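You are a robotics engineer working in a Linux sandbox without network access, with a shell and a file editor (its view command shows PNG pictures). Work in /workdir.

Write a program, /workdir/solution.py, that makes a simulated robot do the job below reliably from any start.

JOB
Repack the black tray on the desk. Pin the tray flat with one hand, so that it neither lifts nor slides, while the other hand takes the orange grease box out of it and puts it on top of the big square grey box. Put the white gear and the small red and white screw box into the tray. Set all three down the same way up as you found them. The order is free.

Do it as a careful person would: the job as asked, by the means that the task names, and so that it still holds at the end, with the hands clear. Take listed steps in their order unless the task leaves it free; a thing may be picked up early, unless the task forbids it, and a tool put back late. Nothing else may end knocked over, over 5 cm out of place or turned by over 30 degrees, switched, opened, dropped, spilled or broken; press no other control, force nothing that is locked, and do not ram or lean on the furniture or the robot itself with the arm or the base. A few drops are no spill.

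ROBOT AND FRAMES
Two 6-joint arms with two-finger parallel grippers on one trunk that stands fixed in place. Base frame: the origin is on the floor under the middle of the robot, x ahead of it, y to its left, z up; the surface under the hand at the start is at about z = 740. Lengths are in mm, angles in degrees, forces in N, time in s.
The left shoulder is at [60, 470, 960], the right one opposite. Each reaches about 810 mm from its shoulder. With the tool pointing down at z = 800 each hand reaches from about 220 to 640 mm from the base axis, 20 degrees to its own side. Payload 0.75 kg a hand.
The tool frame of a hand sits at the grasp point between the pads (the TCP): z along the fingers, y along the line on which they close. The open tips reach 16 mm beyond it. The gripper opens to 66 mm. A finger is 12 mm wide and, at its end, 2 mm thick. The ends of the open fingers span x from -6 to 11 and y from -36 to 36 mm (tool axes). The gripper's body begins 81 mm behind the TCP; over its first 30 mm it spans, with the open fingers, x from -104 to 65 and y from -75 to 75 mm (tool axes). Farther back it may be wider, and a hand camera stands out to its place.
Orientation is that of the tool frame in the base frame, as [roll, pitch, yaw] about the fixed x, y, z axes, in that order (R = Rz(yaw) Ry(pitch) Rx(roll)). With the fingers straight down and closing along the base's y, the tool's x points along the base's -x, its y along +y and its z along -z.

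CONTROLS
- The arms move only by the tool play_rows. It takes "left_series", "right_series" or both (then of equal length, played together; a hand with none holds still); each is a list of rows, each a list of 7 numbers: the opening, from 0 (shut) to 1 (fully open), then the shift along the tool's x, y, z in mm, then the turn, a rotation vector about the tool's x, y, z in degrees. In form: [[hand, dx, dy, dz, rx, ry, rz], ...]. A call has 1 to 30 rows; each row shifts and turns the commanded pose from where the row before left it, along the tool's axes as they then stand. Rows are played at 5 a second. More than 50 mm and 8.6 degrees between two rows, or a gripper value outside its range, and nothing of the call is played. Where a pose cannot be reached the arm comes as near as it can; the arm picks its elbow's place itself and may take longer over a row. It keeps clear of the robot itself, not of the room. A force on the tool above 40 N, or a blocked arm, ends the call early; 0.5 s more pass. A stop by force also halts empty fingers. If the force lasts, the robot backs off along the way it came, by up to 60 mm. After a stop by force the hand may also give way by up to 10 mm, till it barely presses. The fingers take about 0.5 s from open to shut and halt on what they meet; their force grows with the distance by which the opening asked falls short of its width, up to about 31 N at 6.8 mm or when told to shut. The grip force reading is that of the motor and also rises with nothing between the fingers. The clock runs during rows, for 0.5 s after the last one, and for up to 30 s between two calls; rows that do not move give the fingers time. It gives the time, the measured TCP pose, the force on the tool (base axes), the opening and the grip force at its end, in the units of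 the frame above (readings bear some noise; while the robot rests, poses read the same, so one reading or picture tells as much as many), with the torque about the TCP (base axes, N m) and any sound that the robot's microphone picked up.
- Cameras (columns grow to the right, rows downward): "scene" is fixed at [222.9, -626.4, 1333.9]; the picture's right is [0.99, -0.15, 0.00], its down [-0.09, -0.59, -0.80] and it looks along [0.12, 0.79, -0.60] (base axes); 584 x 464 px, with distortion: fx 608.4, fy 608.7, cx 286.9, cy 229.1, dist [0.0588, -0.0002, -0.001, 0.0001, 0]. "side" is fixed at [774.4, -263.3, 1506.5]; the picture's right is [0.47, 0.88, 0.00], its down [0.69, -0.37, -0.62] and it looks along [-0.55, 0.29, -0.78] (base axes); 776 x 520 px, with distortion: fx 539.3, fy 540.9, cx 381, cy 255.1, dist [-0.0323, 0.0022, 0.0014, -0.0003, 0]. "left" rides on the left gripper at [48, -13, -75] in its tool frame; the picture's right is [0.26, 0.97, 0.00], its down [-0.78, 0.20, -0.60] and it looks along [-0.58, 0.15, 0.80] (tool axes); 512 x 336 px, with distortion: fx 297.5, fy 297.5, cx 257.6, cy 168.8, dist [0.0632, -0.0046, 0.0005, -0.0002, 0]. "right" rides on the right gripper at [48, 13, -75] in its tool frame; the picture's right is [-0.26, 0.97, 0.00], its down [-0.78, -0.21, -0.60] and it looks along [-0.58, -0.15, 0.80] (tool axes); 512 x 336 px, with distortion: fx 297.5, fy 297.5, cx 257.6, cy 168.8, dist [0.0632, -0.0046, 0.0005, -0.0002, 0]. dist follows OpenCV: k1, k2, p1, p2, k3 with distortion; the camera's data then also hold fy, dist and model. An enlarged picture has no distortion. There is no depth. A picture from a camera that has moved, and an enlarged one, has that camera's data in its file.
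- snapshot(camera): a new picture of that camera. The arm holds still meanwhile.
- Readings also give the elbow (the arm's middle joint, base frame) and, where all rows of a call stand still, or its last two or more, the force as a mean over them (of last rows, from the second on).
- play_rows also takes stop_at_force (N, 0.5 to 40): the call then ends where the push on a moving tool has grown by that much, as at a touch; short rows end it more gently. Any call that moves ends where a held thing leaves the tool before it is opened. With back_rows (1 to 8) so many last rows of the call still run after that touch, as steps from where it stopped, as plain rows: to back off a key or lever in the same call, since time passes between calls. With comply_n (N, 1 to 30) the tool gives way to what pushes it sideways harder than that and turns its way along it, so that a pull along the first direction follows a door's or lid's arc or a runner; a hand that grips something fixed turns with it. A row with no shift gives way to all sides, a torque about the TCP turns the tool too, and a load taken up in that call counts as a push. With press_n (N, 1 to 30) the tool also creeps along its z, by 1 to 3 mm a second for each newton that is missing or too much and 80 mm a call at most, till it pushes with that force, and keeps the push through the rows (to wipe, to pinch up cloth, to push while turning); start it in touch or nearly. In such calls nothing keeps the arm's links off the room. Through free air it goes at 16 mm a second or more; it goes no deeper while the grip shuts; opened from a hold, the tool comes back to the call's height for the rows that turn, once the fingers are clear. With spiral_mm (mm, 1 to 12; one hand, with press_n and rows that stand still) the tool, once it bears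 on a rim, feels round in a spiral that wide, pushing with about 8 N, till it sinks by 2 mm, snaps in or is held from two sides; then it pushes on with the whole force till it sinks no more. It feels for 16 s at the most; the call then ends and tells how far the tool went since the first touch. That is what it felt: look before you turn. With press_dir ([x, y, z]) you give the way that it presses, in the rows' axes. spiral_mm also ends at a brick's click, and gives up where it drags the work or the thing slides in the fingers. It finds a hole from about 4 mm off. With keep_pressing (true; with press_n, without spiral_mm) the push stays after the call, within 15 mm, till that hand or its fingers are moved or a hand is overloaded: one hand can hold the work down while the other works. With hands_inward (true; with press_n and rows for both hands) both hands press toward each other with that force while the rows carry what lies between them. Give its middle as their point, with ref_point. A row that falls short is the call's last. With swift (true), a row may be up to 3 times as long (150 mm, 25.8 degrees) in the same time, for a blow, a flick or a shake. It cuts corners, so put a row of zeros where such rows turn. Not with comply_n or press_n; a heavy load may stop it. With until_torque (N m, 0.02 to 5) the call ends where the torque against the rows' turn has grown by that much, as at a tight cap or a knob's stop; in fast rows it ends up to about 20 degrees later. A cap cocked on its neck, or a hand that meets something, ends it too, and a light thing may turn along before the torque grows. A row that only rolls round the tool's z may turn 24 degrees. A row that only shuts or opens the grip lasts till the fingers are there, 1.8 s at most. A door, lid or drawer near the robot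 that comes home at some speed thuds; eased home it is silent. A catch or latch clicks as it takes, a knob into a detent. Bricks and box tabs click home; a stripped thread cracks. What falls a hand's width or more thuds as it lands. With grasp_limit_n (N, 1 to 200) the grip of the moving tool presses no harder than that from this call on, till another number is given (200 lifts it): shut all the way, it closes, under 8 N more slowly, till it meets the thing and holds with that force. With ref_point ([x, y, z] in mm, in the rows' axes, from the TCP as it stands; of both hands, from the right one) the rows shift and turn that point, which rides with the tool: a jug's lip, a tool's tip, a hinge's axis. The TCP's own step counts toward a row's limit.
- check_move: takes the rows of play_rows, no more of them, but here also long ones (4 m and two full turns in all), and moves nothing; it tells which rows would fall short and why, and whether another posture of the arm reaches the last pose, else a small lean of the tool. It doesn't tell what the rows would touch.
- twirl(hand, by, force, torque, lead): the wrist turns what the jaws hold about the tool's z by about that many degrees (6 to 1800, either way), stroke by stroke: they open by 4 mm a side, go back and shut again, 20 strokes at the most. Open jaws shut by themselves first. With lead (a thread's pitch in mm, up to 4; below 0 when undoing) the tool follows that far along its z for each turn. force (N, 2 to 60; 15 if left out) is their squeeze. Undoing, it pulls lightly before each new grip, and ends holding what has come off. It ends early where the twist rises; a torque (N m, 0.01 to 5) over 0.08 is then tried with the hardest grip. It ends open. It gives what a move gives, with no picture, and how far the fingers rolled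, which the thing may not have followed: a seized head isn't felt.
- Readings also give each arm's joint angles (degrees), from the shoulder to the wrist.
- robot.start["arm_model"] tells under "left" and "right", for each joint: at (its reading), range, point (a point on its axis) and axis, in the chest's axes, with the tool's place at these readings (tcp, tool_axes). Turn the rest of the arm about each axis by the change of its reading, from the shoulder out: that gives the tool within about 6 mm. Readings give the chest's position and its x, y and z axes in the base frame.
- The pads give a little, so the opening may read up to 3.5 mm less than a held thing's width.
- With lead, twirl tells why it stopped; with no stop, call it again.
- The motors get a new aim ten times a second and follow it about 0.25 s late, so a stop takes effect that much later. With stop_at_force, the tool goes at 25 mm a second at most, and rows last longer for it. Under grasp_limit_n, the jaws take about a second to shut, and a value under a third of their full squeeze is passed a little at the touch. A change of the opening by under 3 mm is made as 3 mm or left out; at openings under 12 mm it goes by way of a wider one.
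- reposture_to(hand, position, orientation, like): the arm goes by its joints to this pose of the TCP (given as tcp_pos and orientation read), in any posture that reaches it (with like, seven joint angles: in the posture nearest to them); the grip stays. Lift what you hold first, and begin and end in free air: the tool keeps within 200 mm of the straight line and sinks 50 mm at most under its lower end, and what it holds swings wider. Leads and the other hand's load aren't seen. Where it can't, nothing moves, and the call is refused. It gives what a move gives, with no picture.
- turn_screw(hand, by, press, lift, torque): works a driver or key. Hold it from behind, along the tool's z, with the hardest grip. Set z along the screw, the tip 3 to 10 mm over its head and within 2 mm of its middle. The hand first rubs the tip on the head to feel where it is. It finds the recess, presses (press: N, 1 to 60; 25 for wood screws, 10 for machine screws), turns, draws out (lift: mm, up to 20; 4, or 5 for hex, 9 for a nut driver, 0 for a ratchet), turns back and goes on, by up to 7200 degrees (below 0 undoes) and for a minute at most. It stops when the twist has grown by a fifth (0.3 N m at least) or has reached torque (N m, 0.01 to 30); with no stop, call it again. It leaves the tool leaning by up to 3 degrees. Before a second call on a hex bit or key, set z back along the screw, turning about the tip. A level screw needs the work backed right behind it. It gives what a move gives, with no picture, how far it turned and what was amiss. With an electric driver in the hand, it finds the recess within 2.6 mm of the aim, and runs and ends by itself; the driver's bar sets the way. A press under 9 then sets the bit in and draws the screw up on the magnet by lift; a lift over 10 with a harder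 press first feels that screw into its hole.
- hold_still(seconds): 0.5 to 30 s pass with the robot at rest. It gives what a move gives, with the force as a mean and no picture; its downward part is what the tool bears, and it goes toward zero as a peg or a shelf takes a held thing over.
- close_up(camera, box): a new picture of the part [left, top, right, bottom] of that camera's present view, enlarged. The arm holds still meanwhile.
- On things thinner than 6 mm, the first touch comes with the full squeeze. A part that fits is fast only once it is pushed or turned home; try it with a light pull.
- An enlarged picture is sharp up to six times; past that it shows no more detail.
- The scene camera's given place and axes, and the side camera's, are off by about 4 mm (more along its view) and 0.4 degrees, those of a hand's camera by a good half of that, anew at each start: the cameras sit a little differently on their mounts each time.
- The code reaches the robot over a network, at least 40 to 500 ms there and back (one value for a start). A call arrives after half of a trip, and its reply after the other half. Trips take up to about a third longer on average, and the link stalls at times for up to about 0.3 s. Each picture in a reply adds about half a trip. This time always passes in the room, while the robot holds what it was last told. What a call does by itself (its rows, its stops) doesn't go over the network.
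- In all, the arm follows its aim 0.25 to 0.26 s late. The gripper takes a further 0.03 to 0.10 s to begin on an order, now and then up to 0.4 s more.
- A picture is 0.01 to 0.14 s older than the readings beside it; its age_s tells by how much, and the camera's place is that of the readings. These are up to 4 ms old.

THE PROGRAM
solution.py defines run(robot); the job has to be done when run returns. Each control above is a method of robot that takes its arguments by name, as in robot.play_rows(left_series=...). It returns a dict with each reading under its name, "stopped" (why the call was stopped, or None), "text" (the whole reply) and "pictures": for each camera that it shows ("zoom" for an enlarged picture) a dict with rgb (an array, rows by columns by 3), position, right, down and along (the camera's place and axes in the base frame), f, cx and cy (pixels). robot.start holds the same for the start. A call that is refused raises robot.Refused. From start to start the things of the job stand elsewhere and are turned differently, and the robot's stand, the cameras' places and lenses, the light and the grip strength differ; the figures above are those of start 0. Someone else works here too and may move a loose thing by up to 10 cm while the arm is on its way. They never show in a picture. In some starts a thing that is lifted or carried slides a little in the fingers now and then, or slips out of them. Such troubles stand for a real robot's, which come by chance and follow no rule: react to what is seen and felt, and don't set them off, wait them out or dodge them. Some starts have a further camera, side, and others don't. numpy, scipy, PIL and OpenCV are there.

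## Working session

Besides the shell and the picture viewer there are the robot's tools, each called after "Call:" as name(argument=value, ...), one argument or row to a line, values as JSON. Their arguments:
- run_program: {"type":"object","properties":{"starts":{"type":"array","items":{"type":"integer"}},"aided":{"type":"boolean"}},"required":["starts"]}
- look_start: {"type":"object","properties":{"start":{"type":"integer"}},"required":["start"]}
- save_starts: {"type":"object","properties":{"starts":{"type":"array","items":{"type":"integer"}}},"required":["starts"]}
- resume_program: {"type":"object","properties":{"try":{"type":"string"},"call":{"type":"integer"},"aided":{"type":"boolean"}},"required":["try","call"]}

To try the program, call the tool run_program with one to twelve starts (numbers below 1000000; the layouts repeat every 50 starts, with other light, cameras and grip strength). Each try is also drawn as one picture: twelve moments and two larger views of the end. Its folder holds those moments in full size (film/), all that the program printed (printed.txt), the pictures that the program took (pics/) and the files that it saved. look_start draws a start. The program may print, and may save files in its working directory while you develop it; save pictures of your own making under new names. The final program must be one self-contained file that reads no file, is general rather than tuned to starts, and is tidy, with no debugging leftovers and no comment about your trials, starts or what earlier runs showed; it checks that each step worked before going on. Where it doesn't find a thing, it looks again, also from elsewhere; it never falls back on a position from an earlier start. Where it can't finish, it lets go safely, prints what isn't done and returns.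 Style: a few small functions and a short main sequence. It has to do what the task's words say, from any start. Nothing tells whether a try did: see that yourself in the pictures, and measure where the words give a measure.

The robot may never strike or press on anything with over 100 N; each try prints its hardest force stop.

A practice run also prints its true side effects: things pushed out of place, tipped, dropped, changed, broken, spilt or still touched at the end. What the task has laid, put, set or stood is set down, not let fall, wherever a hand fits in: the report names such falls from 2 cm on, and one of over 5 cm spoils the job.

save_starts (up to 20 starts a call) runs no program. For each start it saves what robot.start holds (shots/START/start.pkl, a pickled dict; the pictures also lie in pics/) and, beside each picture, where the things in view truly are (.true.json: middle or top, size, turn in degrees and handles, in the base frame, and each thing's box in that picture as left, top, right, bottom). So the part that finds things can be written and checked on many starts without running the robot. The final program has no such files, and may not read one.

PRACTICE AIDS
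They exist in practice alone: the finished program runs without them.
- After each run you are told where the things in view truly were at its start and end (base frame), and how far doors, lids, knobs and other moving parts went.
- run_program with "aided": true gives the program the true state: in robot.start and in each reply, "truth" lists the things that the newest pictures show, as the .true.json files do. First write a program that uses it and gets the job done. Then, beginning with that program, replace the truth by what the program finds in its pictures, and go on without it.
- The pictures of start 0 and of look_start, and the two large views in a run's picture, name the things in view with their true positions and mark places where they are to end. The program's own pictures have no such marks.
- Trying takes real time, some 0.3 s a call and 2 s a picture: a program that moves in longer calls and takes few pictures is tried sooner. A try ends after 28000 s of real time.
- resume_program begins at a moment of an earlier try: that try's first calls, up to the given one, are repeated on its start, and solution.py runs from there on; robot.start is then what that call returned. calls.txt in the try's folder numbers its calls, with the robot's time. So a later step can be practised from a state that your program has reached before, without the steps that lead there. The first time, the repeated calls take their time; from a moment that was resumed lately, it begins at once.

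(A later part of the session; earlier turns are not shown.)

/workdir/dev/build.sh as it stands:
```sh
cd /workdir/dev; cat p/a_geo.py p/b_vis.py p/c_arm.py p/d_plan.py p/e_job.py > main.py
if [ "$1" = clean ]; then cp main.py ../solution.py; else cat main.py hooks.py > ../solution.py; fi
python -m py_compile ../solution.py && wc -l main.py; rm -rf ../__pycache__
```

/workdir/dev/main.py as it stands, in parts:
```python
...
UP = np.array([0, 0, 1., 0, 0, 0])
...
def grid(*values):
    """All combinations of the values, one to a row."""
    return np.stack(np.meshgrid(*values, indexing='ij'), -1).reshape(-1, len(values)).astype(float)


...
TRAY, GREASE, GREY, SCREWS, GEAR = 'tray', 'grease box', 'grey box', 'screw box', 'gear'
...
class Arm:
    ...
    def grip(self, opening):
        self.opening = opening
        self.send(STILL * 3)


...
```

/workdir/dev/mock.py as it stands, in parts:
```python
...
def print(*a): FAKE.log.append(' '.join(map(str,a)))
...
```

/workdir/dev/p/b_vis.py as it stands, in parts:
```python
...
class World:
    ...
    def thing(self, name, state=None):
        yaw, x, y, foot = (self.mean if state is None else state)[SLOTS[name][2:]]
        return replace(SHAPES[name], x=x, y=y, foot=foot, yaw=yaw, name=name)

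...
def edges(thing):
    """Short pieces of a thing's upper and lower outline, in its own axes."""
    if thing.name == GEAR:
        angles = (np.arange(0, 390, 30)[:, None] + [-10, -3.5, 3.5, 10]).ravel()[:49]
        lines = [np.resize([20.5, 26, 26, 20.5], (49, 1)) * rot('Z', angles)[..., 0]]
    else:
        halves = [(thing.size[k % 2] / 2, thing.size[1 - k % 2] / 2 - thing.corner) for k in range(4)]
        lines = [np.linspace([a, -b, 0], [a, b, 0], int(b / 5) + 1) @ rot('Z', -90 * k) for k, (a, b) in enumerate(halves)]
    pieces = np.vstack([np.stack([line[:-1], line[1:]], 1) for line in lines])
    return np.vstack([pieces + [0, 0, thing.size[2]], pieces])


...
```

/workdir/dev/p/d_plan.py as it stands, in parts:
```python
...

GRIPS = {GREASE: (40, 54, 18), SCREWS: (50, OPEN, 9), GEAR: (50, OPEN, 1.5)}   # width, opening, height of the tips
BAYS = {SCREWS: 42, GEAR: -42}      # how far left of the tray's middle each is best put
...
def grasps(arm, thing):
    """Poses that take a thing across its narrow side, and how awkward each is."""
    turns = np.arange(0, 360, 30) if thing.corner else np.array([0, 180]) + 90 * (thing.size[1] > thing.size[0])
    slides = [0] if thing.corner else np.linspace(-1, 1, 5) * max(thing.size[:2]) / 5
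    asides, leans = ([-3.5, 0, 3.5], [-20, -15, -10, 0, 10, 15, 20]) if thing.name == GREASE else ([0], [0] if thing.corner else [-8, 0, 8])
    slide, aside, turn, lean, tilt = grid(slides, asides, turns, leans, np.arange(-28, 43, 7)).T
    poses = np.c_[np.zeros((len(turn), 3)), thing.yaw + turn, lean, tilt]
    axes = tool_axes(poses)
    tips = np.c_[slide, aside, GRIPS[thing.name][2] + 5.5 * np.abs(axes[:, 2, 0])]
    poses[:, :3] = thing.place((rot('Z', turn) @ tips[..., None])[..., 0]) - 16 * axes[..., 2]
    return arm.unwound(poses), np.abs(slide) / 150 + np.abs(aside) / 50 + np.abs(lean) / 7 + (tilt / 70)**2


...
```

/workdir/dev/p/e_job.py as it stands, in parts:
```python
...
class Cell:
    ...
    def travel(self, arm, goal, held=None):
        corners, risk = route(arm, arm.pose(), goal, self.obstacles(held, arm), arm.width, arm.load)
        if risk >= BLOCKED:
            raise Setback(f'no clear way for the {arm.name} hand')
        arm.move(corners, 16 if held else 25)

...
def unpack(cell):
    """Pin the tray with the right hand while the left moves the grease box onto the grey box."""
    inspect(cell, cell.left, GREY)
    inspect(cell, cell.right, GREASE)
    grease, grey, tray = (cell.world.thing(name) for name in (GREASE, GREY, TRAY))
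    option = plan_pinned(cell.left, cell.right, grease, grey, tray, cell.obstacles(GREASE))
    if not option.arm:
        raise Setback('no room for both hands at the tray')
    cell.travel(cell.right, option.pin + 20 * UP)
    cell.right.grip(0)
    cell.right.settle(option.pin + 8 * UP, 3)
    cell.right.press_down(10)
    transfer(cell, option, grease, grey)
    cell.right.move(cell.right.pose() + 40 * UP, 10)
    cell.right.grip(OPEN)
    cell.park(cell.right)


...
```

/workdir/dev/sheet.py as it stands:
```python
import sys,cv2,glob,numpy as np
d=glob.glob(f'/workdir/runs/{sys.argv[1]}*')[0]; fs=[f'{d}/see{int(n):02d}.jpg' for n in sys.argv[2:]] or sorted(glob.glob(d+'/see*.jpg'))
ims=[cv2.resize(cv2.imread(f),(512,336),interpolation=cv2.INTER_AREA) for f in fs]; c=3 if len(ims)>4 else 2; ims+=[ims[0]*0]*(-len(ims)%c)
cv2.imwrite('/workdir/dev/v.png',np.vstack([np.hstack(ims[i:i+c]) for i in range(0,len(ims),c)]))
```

View /workdir/dev/v.png

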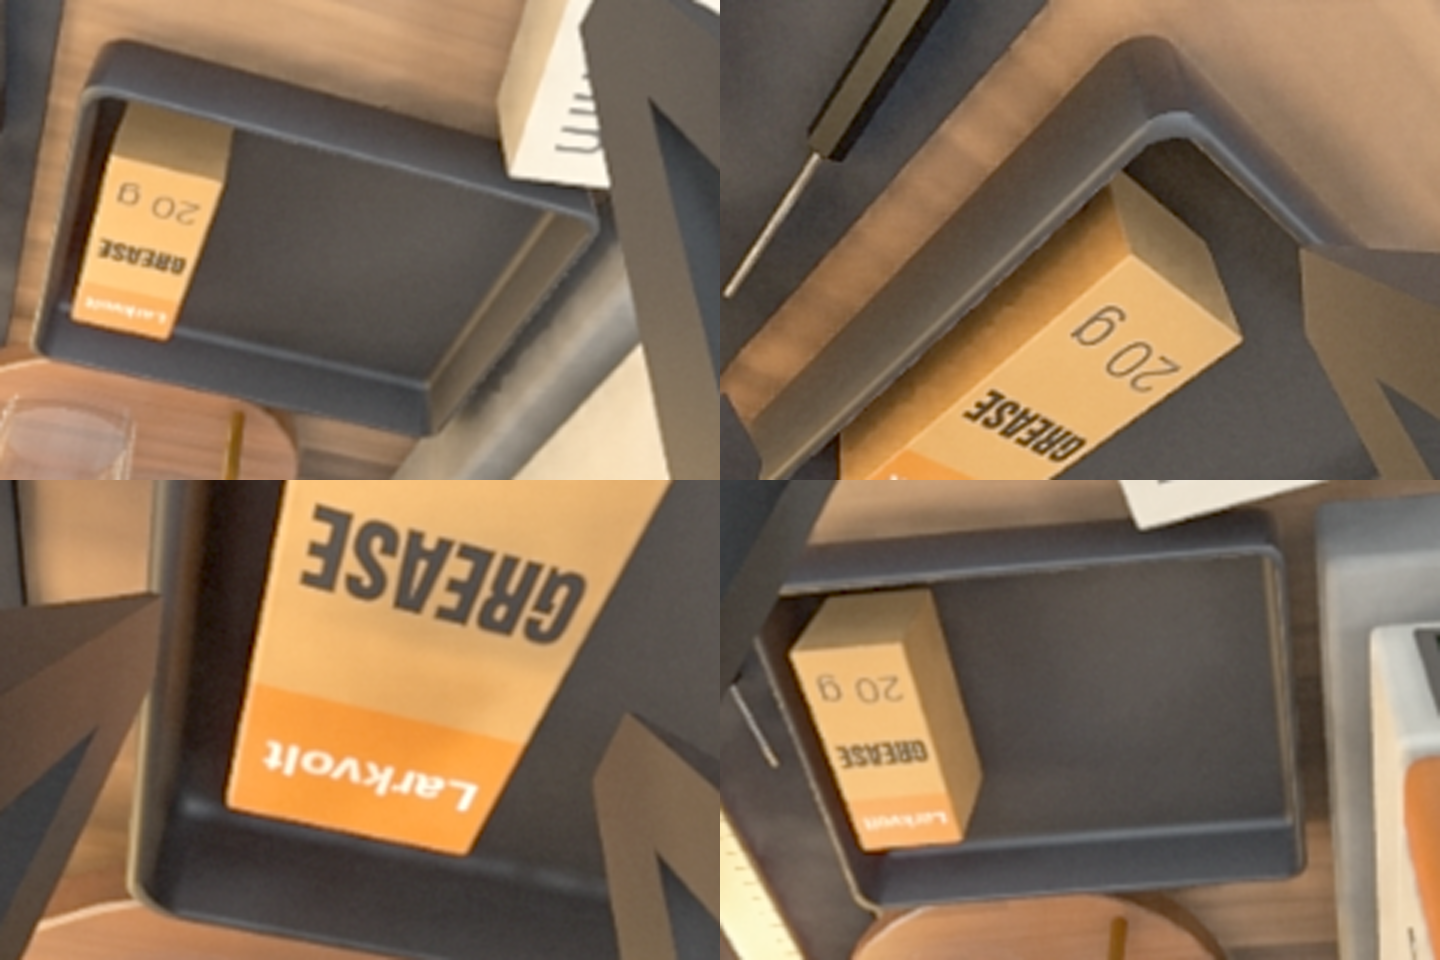

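```bash
cd /workdir/dev; python - <<'E'
import re
def sub(f,a,b):
    s=open(f).read(); assert a in s,(f,a); open(f,'w').write(s.replace(a,b))
sub('p/b_vis.py',"halves = [(thing.size[k % 2] / 2, thing.size","halves = [((thing.size[k % 2] - thing.wall) / 2, thing.size")
sub('p/d_plan.py',"GREASE: (40, 54, 18)","GREASE: (40, 50, 18)")
sub('p/d_plan.py',"""    asides, leans = ([-3.5, 0, 3.5], [-20, -15, -10, 0, 10, 15, 20]) if thing.name == GREASE else ([0], [0] if thing.corner else [-8, 0, 8])
    slide, aside, turn, lean, tilt = grid(slides, asides, turns, leans, np.arange(-28, 43, 7)).T""","""    leans = {GREASE: [-20, -15, -10, -5, 0, 5, 10, 15, 20], SCREWS: [-8, 0, 8], GEAR: [0]}[thing.name]
    slide, turn, lean, tilt = grid(slides, turns, leans, np.arange(-28, 43, 7)).T""")
sub('p/d_plan.py',"np.c_[slide, aside, GRIPS","np.c_[slide, 0 * slide, GRIPS")
sub('p/d_plan.py'," + np.abs(aside) / 50","")
sub('p/e_job.py',"""    cell.travel(cell.right, option.pin + 20 * UP)
    cell.right.grip(0)
""","""    cell.right.grip(0)
    cell.travel(cell.right, option.pin + 25 * UP)
""")
E
sh build.sh
```

```text
837 main.py
```

Call:
run_program(
  starts=[2],
  aided=true,
)

```text
start 2: the program ran to its end; ended at 120 s after 56 calls; force stops 0; side effects: screw box was dropped, not set down; screw box was let fall 5 cm into its place; picture: runs/011_start2/film.png
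truly, at the start (base frame, mm): tool tray middle [490.0, 117.0, 756.0], turned -90.0 degrees; grease box middle [480.0, 55.0, 761.0], turned -90.0 degrees; hotend box middle [322.0, 211.0, 760.0], turned 12.0 degrees; printed gear middle [364.0, -84.0, 753.0], turned -90.0 degrees; tool tray top [490.0, 117.0, 744.0], turned -90.0 degrees; screw box middle [276.0, -57.0, 755.0], turned -114.0 degrees; printer door middle [425.0, 410.0, 1046.0], turned to 0.0 degrees (shut 0.0, open 115.0); bodkin middle [450.0, -14.0, 747.0], turned 5.0 degrees; printer stop button middle [423.0, 405.0, 821.0], slid to -0.0 (shut 0.0, open 3.0); ruler middle [530.0, -55.0, 745.0], turned -86.0 degrees; printer start button middle [423.0, 445.0, 821.0], slid to -0.0 (shut 0.0, open 3.0); decanter middle [685.0, 76.0, 999.0], turned -75.0 degrees; build plate middle [594.0, 425.0, 916.0], turned -90.0 degrees; desk vise crank middle [610.0, -324.0, 933.0], turned to 0.0 degrees (shut 0.0, open 360.0); printer heated bed middle [627.0, 425.0, 908.0], slid to -0.0 (shut 0.0, open 252.0); whisky stand middle [685.0, 76.0, 822.0], turned -90.0 degrees
truly, at the end (base frame, mm): tool tray middle [473.0, 105.0, 756.0], turned -88.0 degrees; grease box middle [327.0, 216.0, 797.0], turned -124.0 degrees; hotend box middle [320.0, 210.0, 760.0], turned 10.0 degrees; printed gear middle [364.0, -84.0, 753.0], turned -90.0 degrees; tool tray top [473.0, 105.0, 744.0], turned -88.0 degrees; screw box middle [301.0, -5.0, 755.0], turned -167.0 degrees; bodkin middle [450.0, -14.0, 747.0], turned 5.0 degrees; ruler middle [530.0, -55.0, 745.0], turned -86.0 degrees; whisky glass middle [649.0, 46.0, 799.0], turned -90.0 degrees; plush cat middle [387.0, -561.0, 853.0], turned -90.0 degrees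; whisky stand middle [685.0, 76.0, 822.0], turned -90.0 degrees; desk vise crank middle [610.0, -324.0, 933.0], turned to 0.0 degrees (shut 0.0, open 360.0); decanter middle [685.0, 76.0, 999.0], turned -75.0 degrees; whisky glass middle [713.0, 106.0, 798.0], turned -90.0 degrees; desk vise cam lever middle [626.0, -356.0, 904.0], turned to -0.0 degrees (shut 0.0, open 70.0); bead head hook middle [626.0, -414.0, 927.0], turned -90.0 degrees
truly, parts that move: printer door turns from 0 (shut) to 115 (open) degrees: 0 at the start, 0 to 0 on the way, 0 at the end; printer stop button slides from 0 (shut) to 3 (open) mm: -0 at the start, -0 to -0 on the way, -0 at the end; printer start button slides from 0 (shut) to 3 (open) mm: -0 at the start, -0 to -0 on the way, -0 at the end; desk vise crank turns from 0 (shut) to 360 (open) degrees: 0 at the start, 0 to 0 on the way, 0 at the end; printer heated bed slides from 0 (shut) to 252 (open) mm: -0 at the start, -0 to -0 on the way, -0 at the end; salt lamp button slides from 0 (shut) to 3 (open) mm: -0 at the start, -0 to -0 on the way, -0 at the end; desk vise cam lever turns from 0 (shut) to 70 (open) degrees: -0 at the start, -0 to -0 on the way, -0 at the end
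^^^^^^^^^^^
  File "solution.py", line 886, in move
    _move(s, corners, step, pressing); r = DEV['reply']
    ~~~~~^^^^^^^^^^^^^^^^^^^^^^^^^^^^
  File "solution.py", line 466, in move
    self.send(np.hstack(steps(*self.forward(aims)[:2])).tolist() + STILL)
    ~~~~~~~~~^^^^^^^^^^^^^^^^^^^^^^^^^^^^^^^^^^^^^^^^^^^^^^^^^^^^^^^^^^^^
  File "solution.py", line 451, in send
    raise Setback(f'the {self.name} hand was stopped: {reply["stopped"]}')
<run_path>.Setback: the left hand was stopped: stopped in row 16 (left hand): the held thing left the tool; the commanded pose is now the measured one
```

```bash
cd /workdir/runs/011_start2; cat log.txt | sed -n '10,200p' | grep -v '^left_\|^right_\|^  File\|^    ' | cut -c1-200; python ../../dev/sheet.py 011 9 10 11 12 13 14
```

```text
  6    15   move l [272 214 939 -20 -0 -10] off [0.8 0.6 2.8 0.1 -1.2 0.3] F [10 -12 -1] w 66.1 
  7    15 see#7 left grey box 130 OK (0.77 0 0.99 8 0.08) at [322 216 740 12] cam [-3.2 4.1 3.3 -6.8 -4.9 6.0] err [0.4 5.3 -0.0 -0.1]
  8    18   move l [240 300 1020 -50 0 0] off [-0.7 0.8 2.0 0.0 0.4 0.6] F [9 -10 4] w 66.1 
  9    22   move r [422 -12 869 60 0 20] off [-1.7 -4.3 -9.5 0.3 -0.1 -1.4] F [-14 -18 1] w 66.1 
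 10    22 see#8 right grease box 130 OK (0.87 0 1.00 1 0.08) at [479 60 744 271] cam [1.7 1.7 -1.6 0.3 2.5 2.9] err [-0.6 4.9 0.1 0.8]
 10    22 plan_pinned 2.7 pin [412 105 788 -55 49 12] grasp [477 60 779 1 0 7] land [321 216 815 -33 0 7]
 11    31 grip r 0 -> 0.0 force 24.3 at [421.6 -11.4 862.9 58.7 2.2 19.5]
 12    36   move r [412 105 813 -55 49 12] off [0.6 -1.2 -1.6 0.2 -0.1 0.4] F [-9 -26 7] w 0.0 
 13    37   move r [412 105 796 -55 49 12] off [-0.5 0.7 -0.2 -0.2 0.1 -0.2] F [-8 -22 7] w 0.0 
 14    38 press time_s: 38.3

 14    38 press_down [412.4 106.6 788.1 -55.5 49.5 11.5] F [-10 -23 9]
 15    40 grip l 50 -> 50.0 force 0.1 at [238.0 302.1 1021.5 -50.0 0.3 0.4]
 16    45   move l [477 60 824 1 0 7] off [-1.6 -0.6 -11.6 -0.2 1.0 -1.2] F [-20 21 2] w 50.0 
 17    45 see#9 left grease box 0 OK (0.00 0 1.00 2 0.11) at [480 59 744 271] cam [-3.4 4.2 3.6 -8.3 -1.1 3.0] err [-3.3 -1.0 0.2 1.5]
 18    47   move l [478 59 809 1 0 7] off [0.9 -2.7 0.0 -0.0 -0.2 0.3] F [-2 5 4] w 50.0 
 19    48   move l [478 59 809 1 0 7] off [-0.4 0.4 -3.1 -0.2 0.1 -0.4] F [19 -21 -6] w 50.0 
 20    49   move l [478 59 809 1 0 7] off [-0.4 1.4 -0.1 0.3 0.4 0.1] F [24 -24 -5] w 50.0 
 21    50   move l [478 59 809 1 0 7] off [0.5 -0.7 -0.2 -0.1 -0.3 0.2] F [8 -9 -3] w 50.0 
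 22    50 see#10 left grease box 0 OK (0.00 0 1.00 0 0.11) at [480 59 744 270] cam [-3.6 4.1 3.6 -8.2 -0.7 2.8] err [-3.3 -2.1 0.2 1.5]
 23    51   move l [478 59 802 0 0 7] off [-0.2 -0.6 5.8 -0.0 -0.2 0.2] F [-7 7 4] w 50.0 
 24    52   move l [478 59 802 0 0 7] off [0.0 1.0 -2.4 0.1 0.0 -0.1] F [-15 15 4] w 50.0 
 25    54   move l [478 59 802 0 0 7] off [0.5 -1.5 3.3 -0.2 0.2 -0.0] F [-18 20 -0] w 50.0 
 26    55   move l [478 59 802 0 0 7] off [-1.1 2.2 -6.6 0.1 -0.0 -0.4] F [23 -25 -5] w 50.0 
 27    57   move l [478 59 779 0 0 7] off [0.2 -0.0 2.2 0.0 0.0 0.2] F [-19 20 5] w 50.0 
 28    58 grip l 0 -> 36.8 force 31.3 at [477.9 58.3 781.1 0.6 0.0 7.3]
 29    61   move l [478 59 824 0 0 7] off [1.0 0.5 -2.8 0.1 -0.0 -0.3] F [4 -6 -8] w 36.0 
 31    73   move l [321 216 831 -33 0 7] off [-0.8 -0.3 3.1 0.1 0.3 0.6] F [4 -3 6] w 36.0 
 32    74   move l [321 216 831 -33 0 7] off [-0.6 0.2 -0.3 -0.2 0.0 -0.2] F [-10 10 2] w 36.0 
 33    75   move l [321 216 827 -33 0 7] off [1.2 -0.9 2.7 0.1 -0.2 0.3] F [0 -4 10] w 36.0 
 34    77   move l [321 216 821 -33 0 7] off [1.1 -1.0 5.7 0.3 -0.2 0.7] F [-3 3 20] w 36.0 P
 35    78   move l [322 215 827 -33 -0 8] off [0.2 -0.2 -0.1 0.0 -0.0 0.1] F [4 -3 13] w 36.0 
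 36    79 grip l 50 -> 50.0 force 0.0 at [321.3 215.2 825.9 -32.9 -0.2 7.6]
 37    81   move l [321 215 876 -33 -0 8] off [-0.5 -0.5 1.0 -0.2 -0.1 0.3] F [0 2 -11] w 50.0 
 38    81 see#11 left grease box 40 OK (0.60 0 1.00 2 0.11) at [327 214 780 238] cam [-3.4 3.9 3.6 -10.9 -0.6 8.3] err [-2.1 -2.7 -0.2 -0.4]
 38    81 transfer grease box risk 2.7 done
 39    84   move r [411 106 828 -56 49 11] off [-0.8 -3.6 -24.0 0.1 -0.8 0.4] F [11 25 -11] w 0.0 
 40    85 grip r 66.0 -> 65.5 force 0.0 at [411.8 103.7 816.0 -55.8 49.2 11.6]
 41    90   move r [240 -290 1020 50 0 0] off [0.4 -0.5 -0.8 0.1 0.5 1.1] F [10 10 3] w 66.1 
 42    95   move l [267 -12 906 -100 -0 -10] off [4.5 2.1 -4.9 0.2 -0.2 -0.8] F [-8 23 -2] w 50.0 
 43    95 see#12 left screw box 130 OK (0.87 0 1.00 4 0.11) at [275 -54 743 247] cam [-1.5 6.4 2.8 -7.8 2.4 6.0] err [-0.6 3.2 0.1 0.5]
 44    97 grip l 66.0 -> 66.1 force 0.1 at [274.3 -6.9 899.3 -101.0 -2.8 -12.2]
 45   104   move l [277 -50 814 67 0 -14] off [-2.2 -0.2 -2.5 -0.1 0.4 0.1] F [11 -25 -5] w 66.1 
 46   104 see#13 left screw box 0 OK (0.00 0 1.00 5 0.14) at [275 -54 743 246] cam [-1.0 6.4 3.4 -0.1 -0.5 8.3] err [-0.9 3.3 0.1 0.1]
 47   105   move l [277 -50 799 66 0 -14] off [0.4 1.0 0.2 0.4 0.0 -0.1] F [11 -22 -5] w 66.1 
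 48   105 see#14 left screw box 0 OK (0.00 0 0.96 1 0.14) at [275 -54 743 246] cam [-1.3 6.3 3.8 0.5 0.0 9.0] err [-0.9 3.3 0.1 0.1]
 49   106   move l [277 -50 792 66 0 -14] off [1.1 -1.1 2.2 0.0 -0.2 -0.1] F [-8 18 3] w 66.1 
 50   108   move l [277 -50 792 66 0 -14] off [-1.5 -1.3 -1.0 -0.1 0.2 -0.2] F [-2 4 3] w 66.1 
 51   109   move l [277 -50 792 66 0 -14] off [1.9 0.6 -1.6 0.2 -0.1 0.3] F [9 -20 -4] w 66.1 
 52   110   move l [277 -50 792 66 0 -14] off [-1.4 -0.7 -0.8 -0.3 0.1 -0.1] F [8 -16 -7] w 66.1 
 53   112   move l [277 -50 769 66 0 -14] off [1.3 1.9 3.0 -0.2 0.1 -0.0] F [2 -4 6] w 66.1 
 54   114 grip l 0 -> 49.7 force 32.9 at [278.4 -48.2 771.7 66.1 0.1 -14.0]
 55   116   move l [277 -50 814 66 0 -14] off [-1.5 0.8 -4.5 0.1 0.2 0.6] F [-2 3 -12] w 49.7 
 56   120 STOPPED stopped in row 16 (left hand): the held thing left the tool; the commanded pose is now the measured one time_s: 120.2
 56   120 Traceback (most recent call last):
<run_path>.Setback: the left hand was stopped: stopped in row 16 (left hand): the held thing left the tool; the commanded pose is now the measured one
```

View /workdir/dev/v.png

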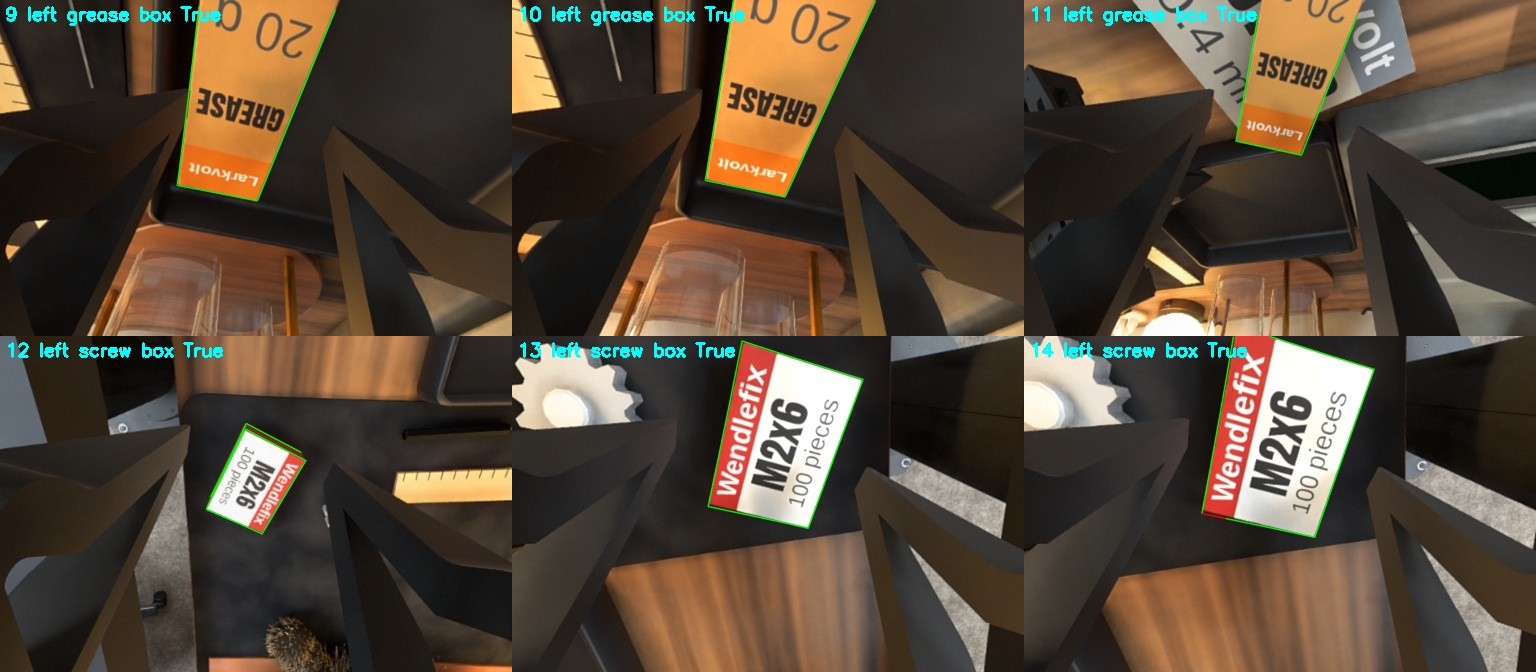

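```bash
cd /workdir/runs/011_start2; ls film pics | head -60; grep -A32 ' press time_s' log.txt | tail -14 | cut -c1-400; cat calls.txt | sed -n '12,16p;28,36p' | cut -c1-250
```

```text
film:
00_0s.png
01_6s.png
02_12s.png
03_31s.png
04_45s.png
05_51s.png
06_68s.png
07_74s.png
08_90s.png
09_103s.png
10_110s.png
11_120s.png

pics:
000_left.json
000_left.png
000_right.json
000_right.png
000_scene.json
000_scene.png
000_side.json
000_side.png
001_scene.json
001_scene.png
007_left.json
007_left.png
009_left.json
009_left.png
013_right.json
013_right.png
023_left.json
023_left.png
028_left.json
028_left.png
049_left.json
049_left.png
055_left.json
055_left.png
060_left.json
060_left.png
062_left.json
062_left.png
right_elbow: [167.0, -197.1, 1045.9]

 14    38 press_down [412.4 106.6 788.1 -55.5 49.5 11.5] F [-10 -23 9]
 15    40 grip l 50 -> 50.0 force 0.1 at [238.0 302.1 1021.5 -50.0 0.3 0.4]
 16    45   move l [477 60 824 1 0 7] off [-1.6 -0.6 -11.6 -0.2 1.0 -1.2] F [-20 21 2] w 50.0 
 17    45 see#9 left grease box 0 OK (0.00 0 1.00 2 0.11) at [480 59 744 271] cam [-3.4 4.2 3.6 -8.3 -1.1 3.0] err [-3.3 -1.0 0.2 1.5]
 18    47   move l [478 59 809 1 0 7] off [0.9 -2.7 0.0 -0.0 -0.2 0.3] F [-2 5 4] w 50.0 
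 19    48   move l [478 59 809 1 0 7] off [-0.4 0.4 -3.1 -0.2 0.1 -0.4] F [19 -21 -6] w 50.0 
 20    49   move l [478 59 809 1 0 7] off [-0.4 1.4 -0.1 0.3 0.4 0.1] F [24 -24 -5] w 50.0 
 21    50   move l [478 59 809 1 0 7] off [0.5 -0.7 -0.2 -0.1 -0.3 0.2] F [8 -9 -3] w 50.0 
 22    50 see#10 left grease box 0 OK (0.00 0 1.00 0 0.11) at [480 59 744 270] cam [-3.6 4.1 3.6 -8.2 -0.7 2.8] err [-3.3 -2.1 0.2 1.5]
 23    51   move l [478 59 802 0 0 7] off [-0.2 -0.6 5.8 -0.0 -0.2 0.2] F [-7 7 4] w 50.0 
 24    52   move l [478 59 802 0 0 7] off [0.0 1.0 -2.4 0.1 0.0 -0.1] F [-15 15 4] w 50.0 
 25    54   move l [478 59 802 0 0 7] off [0.5 -1.5 3.3 -0.2 0.2 -0.0] F [-18 20 -0] w 50.0 
12 35.9 s play_rows
13 37.0 s play_rows
14 38.3 s play_rows
15 39.6 s play_rows
16 45.2 s play_rows
28 58.3 s play_rows
29 61.3 s play_rows
30 68.2 s play_rows
31 73.2 s play_rows
32 74.2 s play_rows
33 75.4 s play_rows
34 76.6 s play_rows
35 77.6 s play_rows
36 79.0 s play_rows
```

View /workdir/runs/011_start2/film.png

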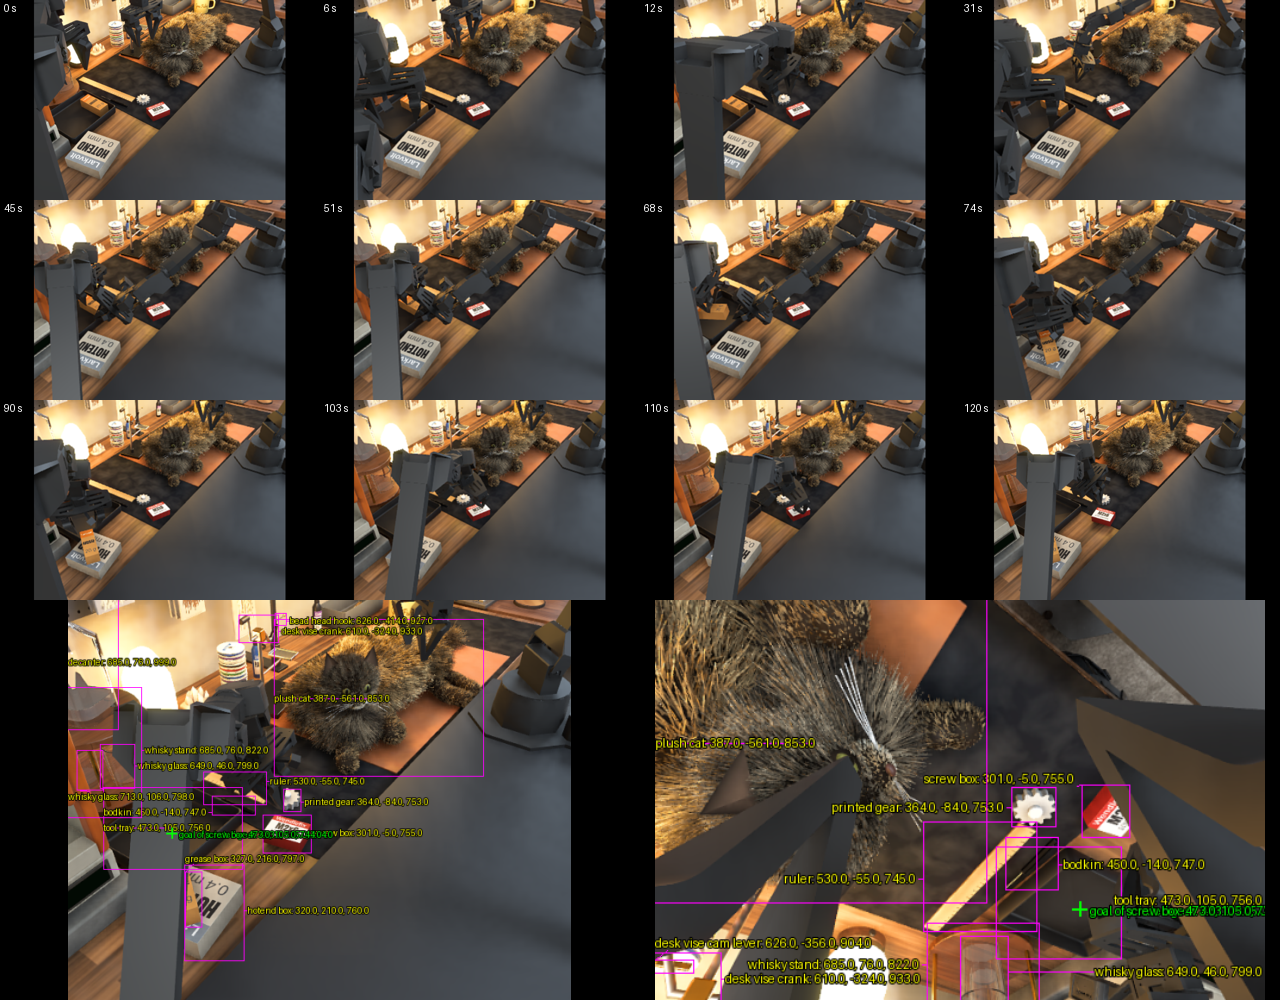

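```bash
cd /workdir/runs/011_start2; python - <<'E'
import cv2,numpy as np
ims=[cv2.imread(f'film/{f}.png') for f in('05_51s','06_68s','07_74s')]; print(ims[0].shape)
cv2.imwrite('/workdir/dev/v.png',np.hstack([cv2.resize(i[170:440,20:290],(540,540),interpolation=cv2.INTER_CUBIC) for i in ims]))
E
```

```text
(400, 640, 3)
```

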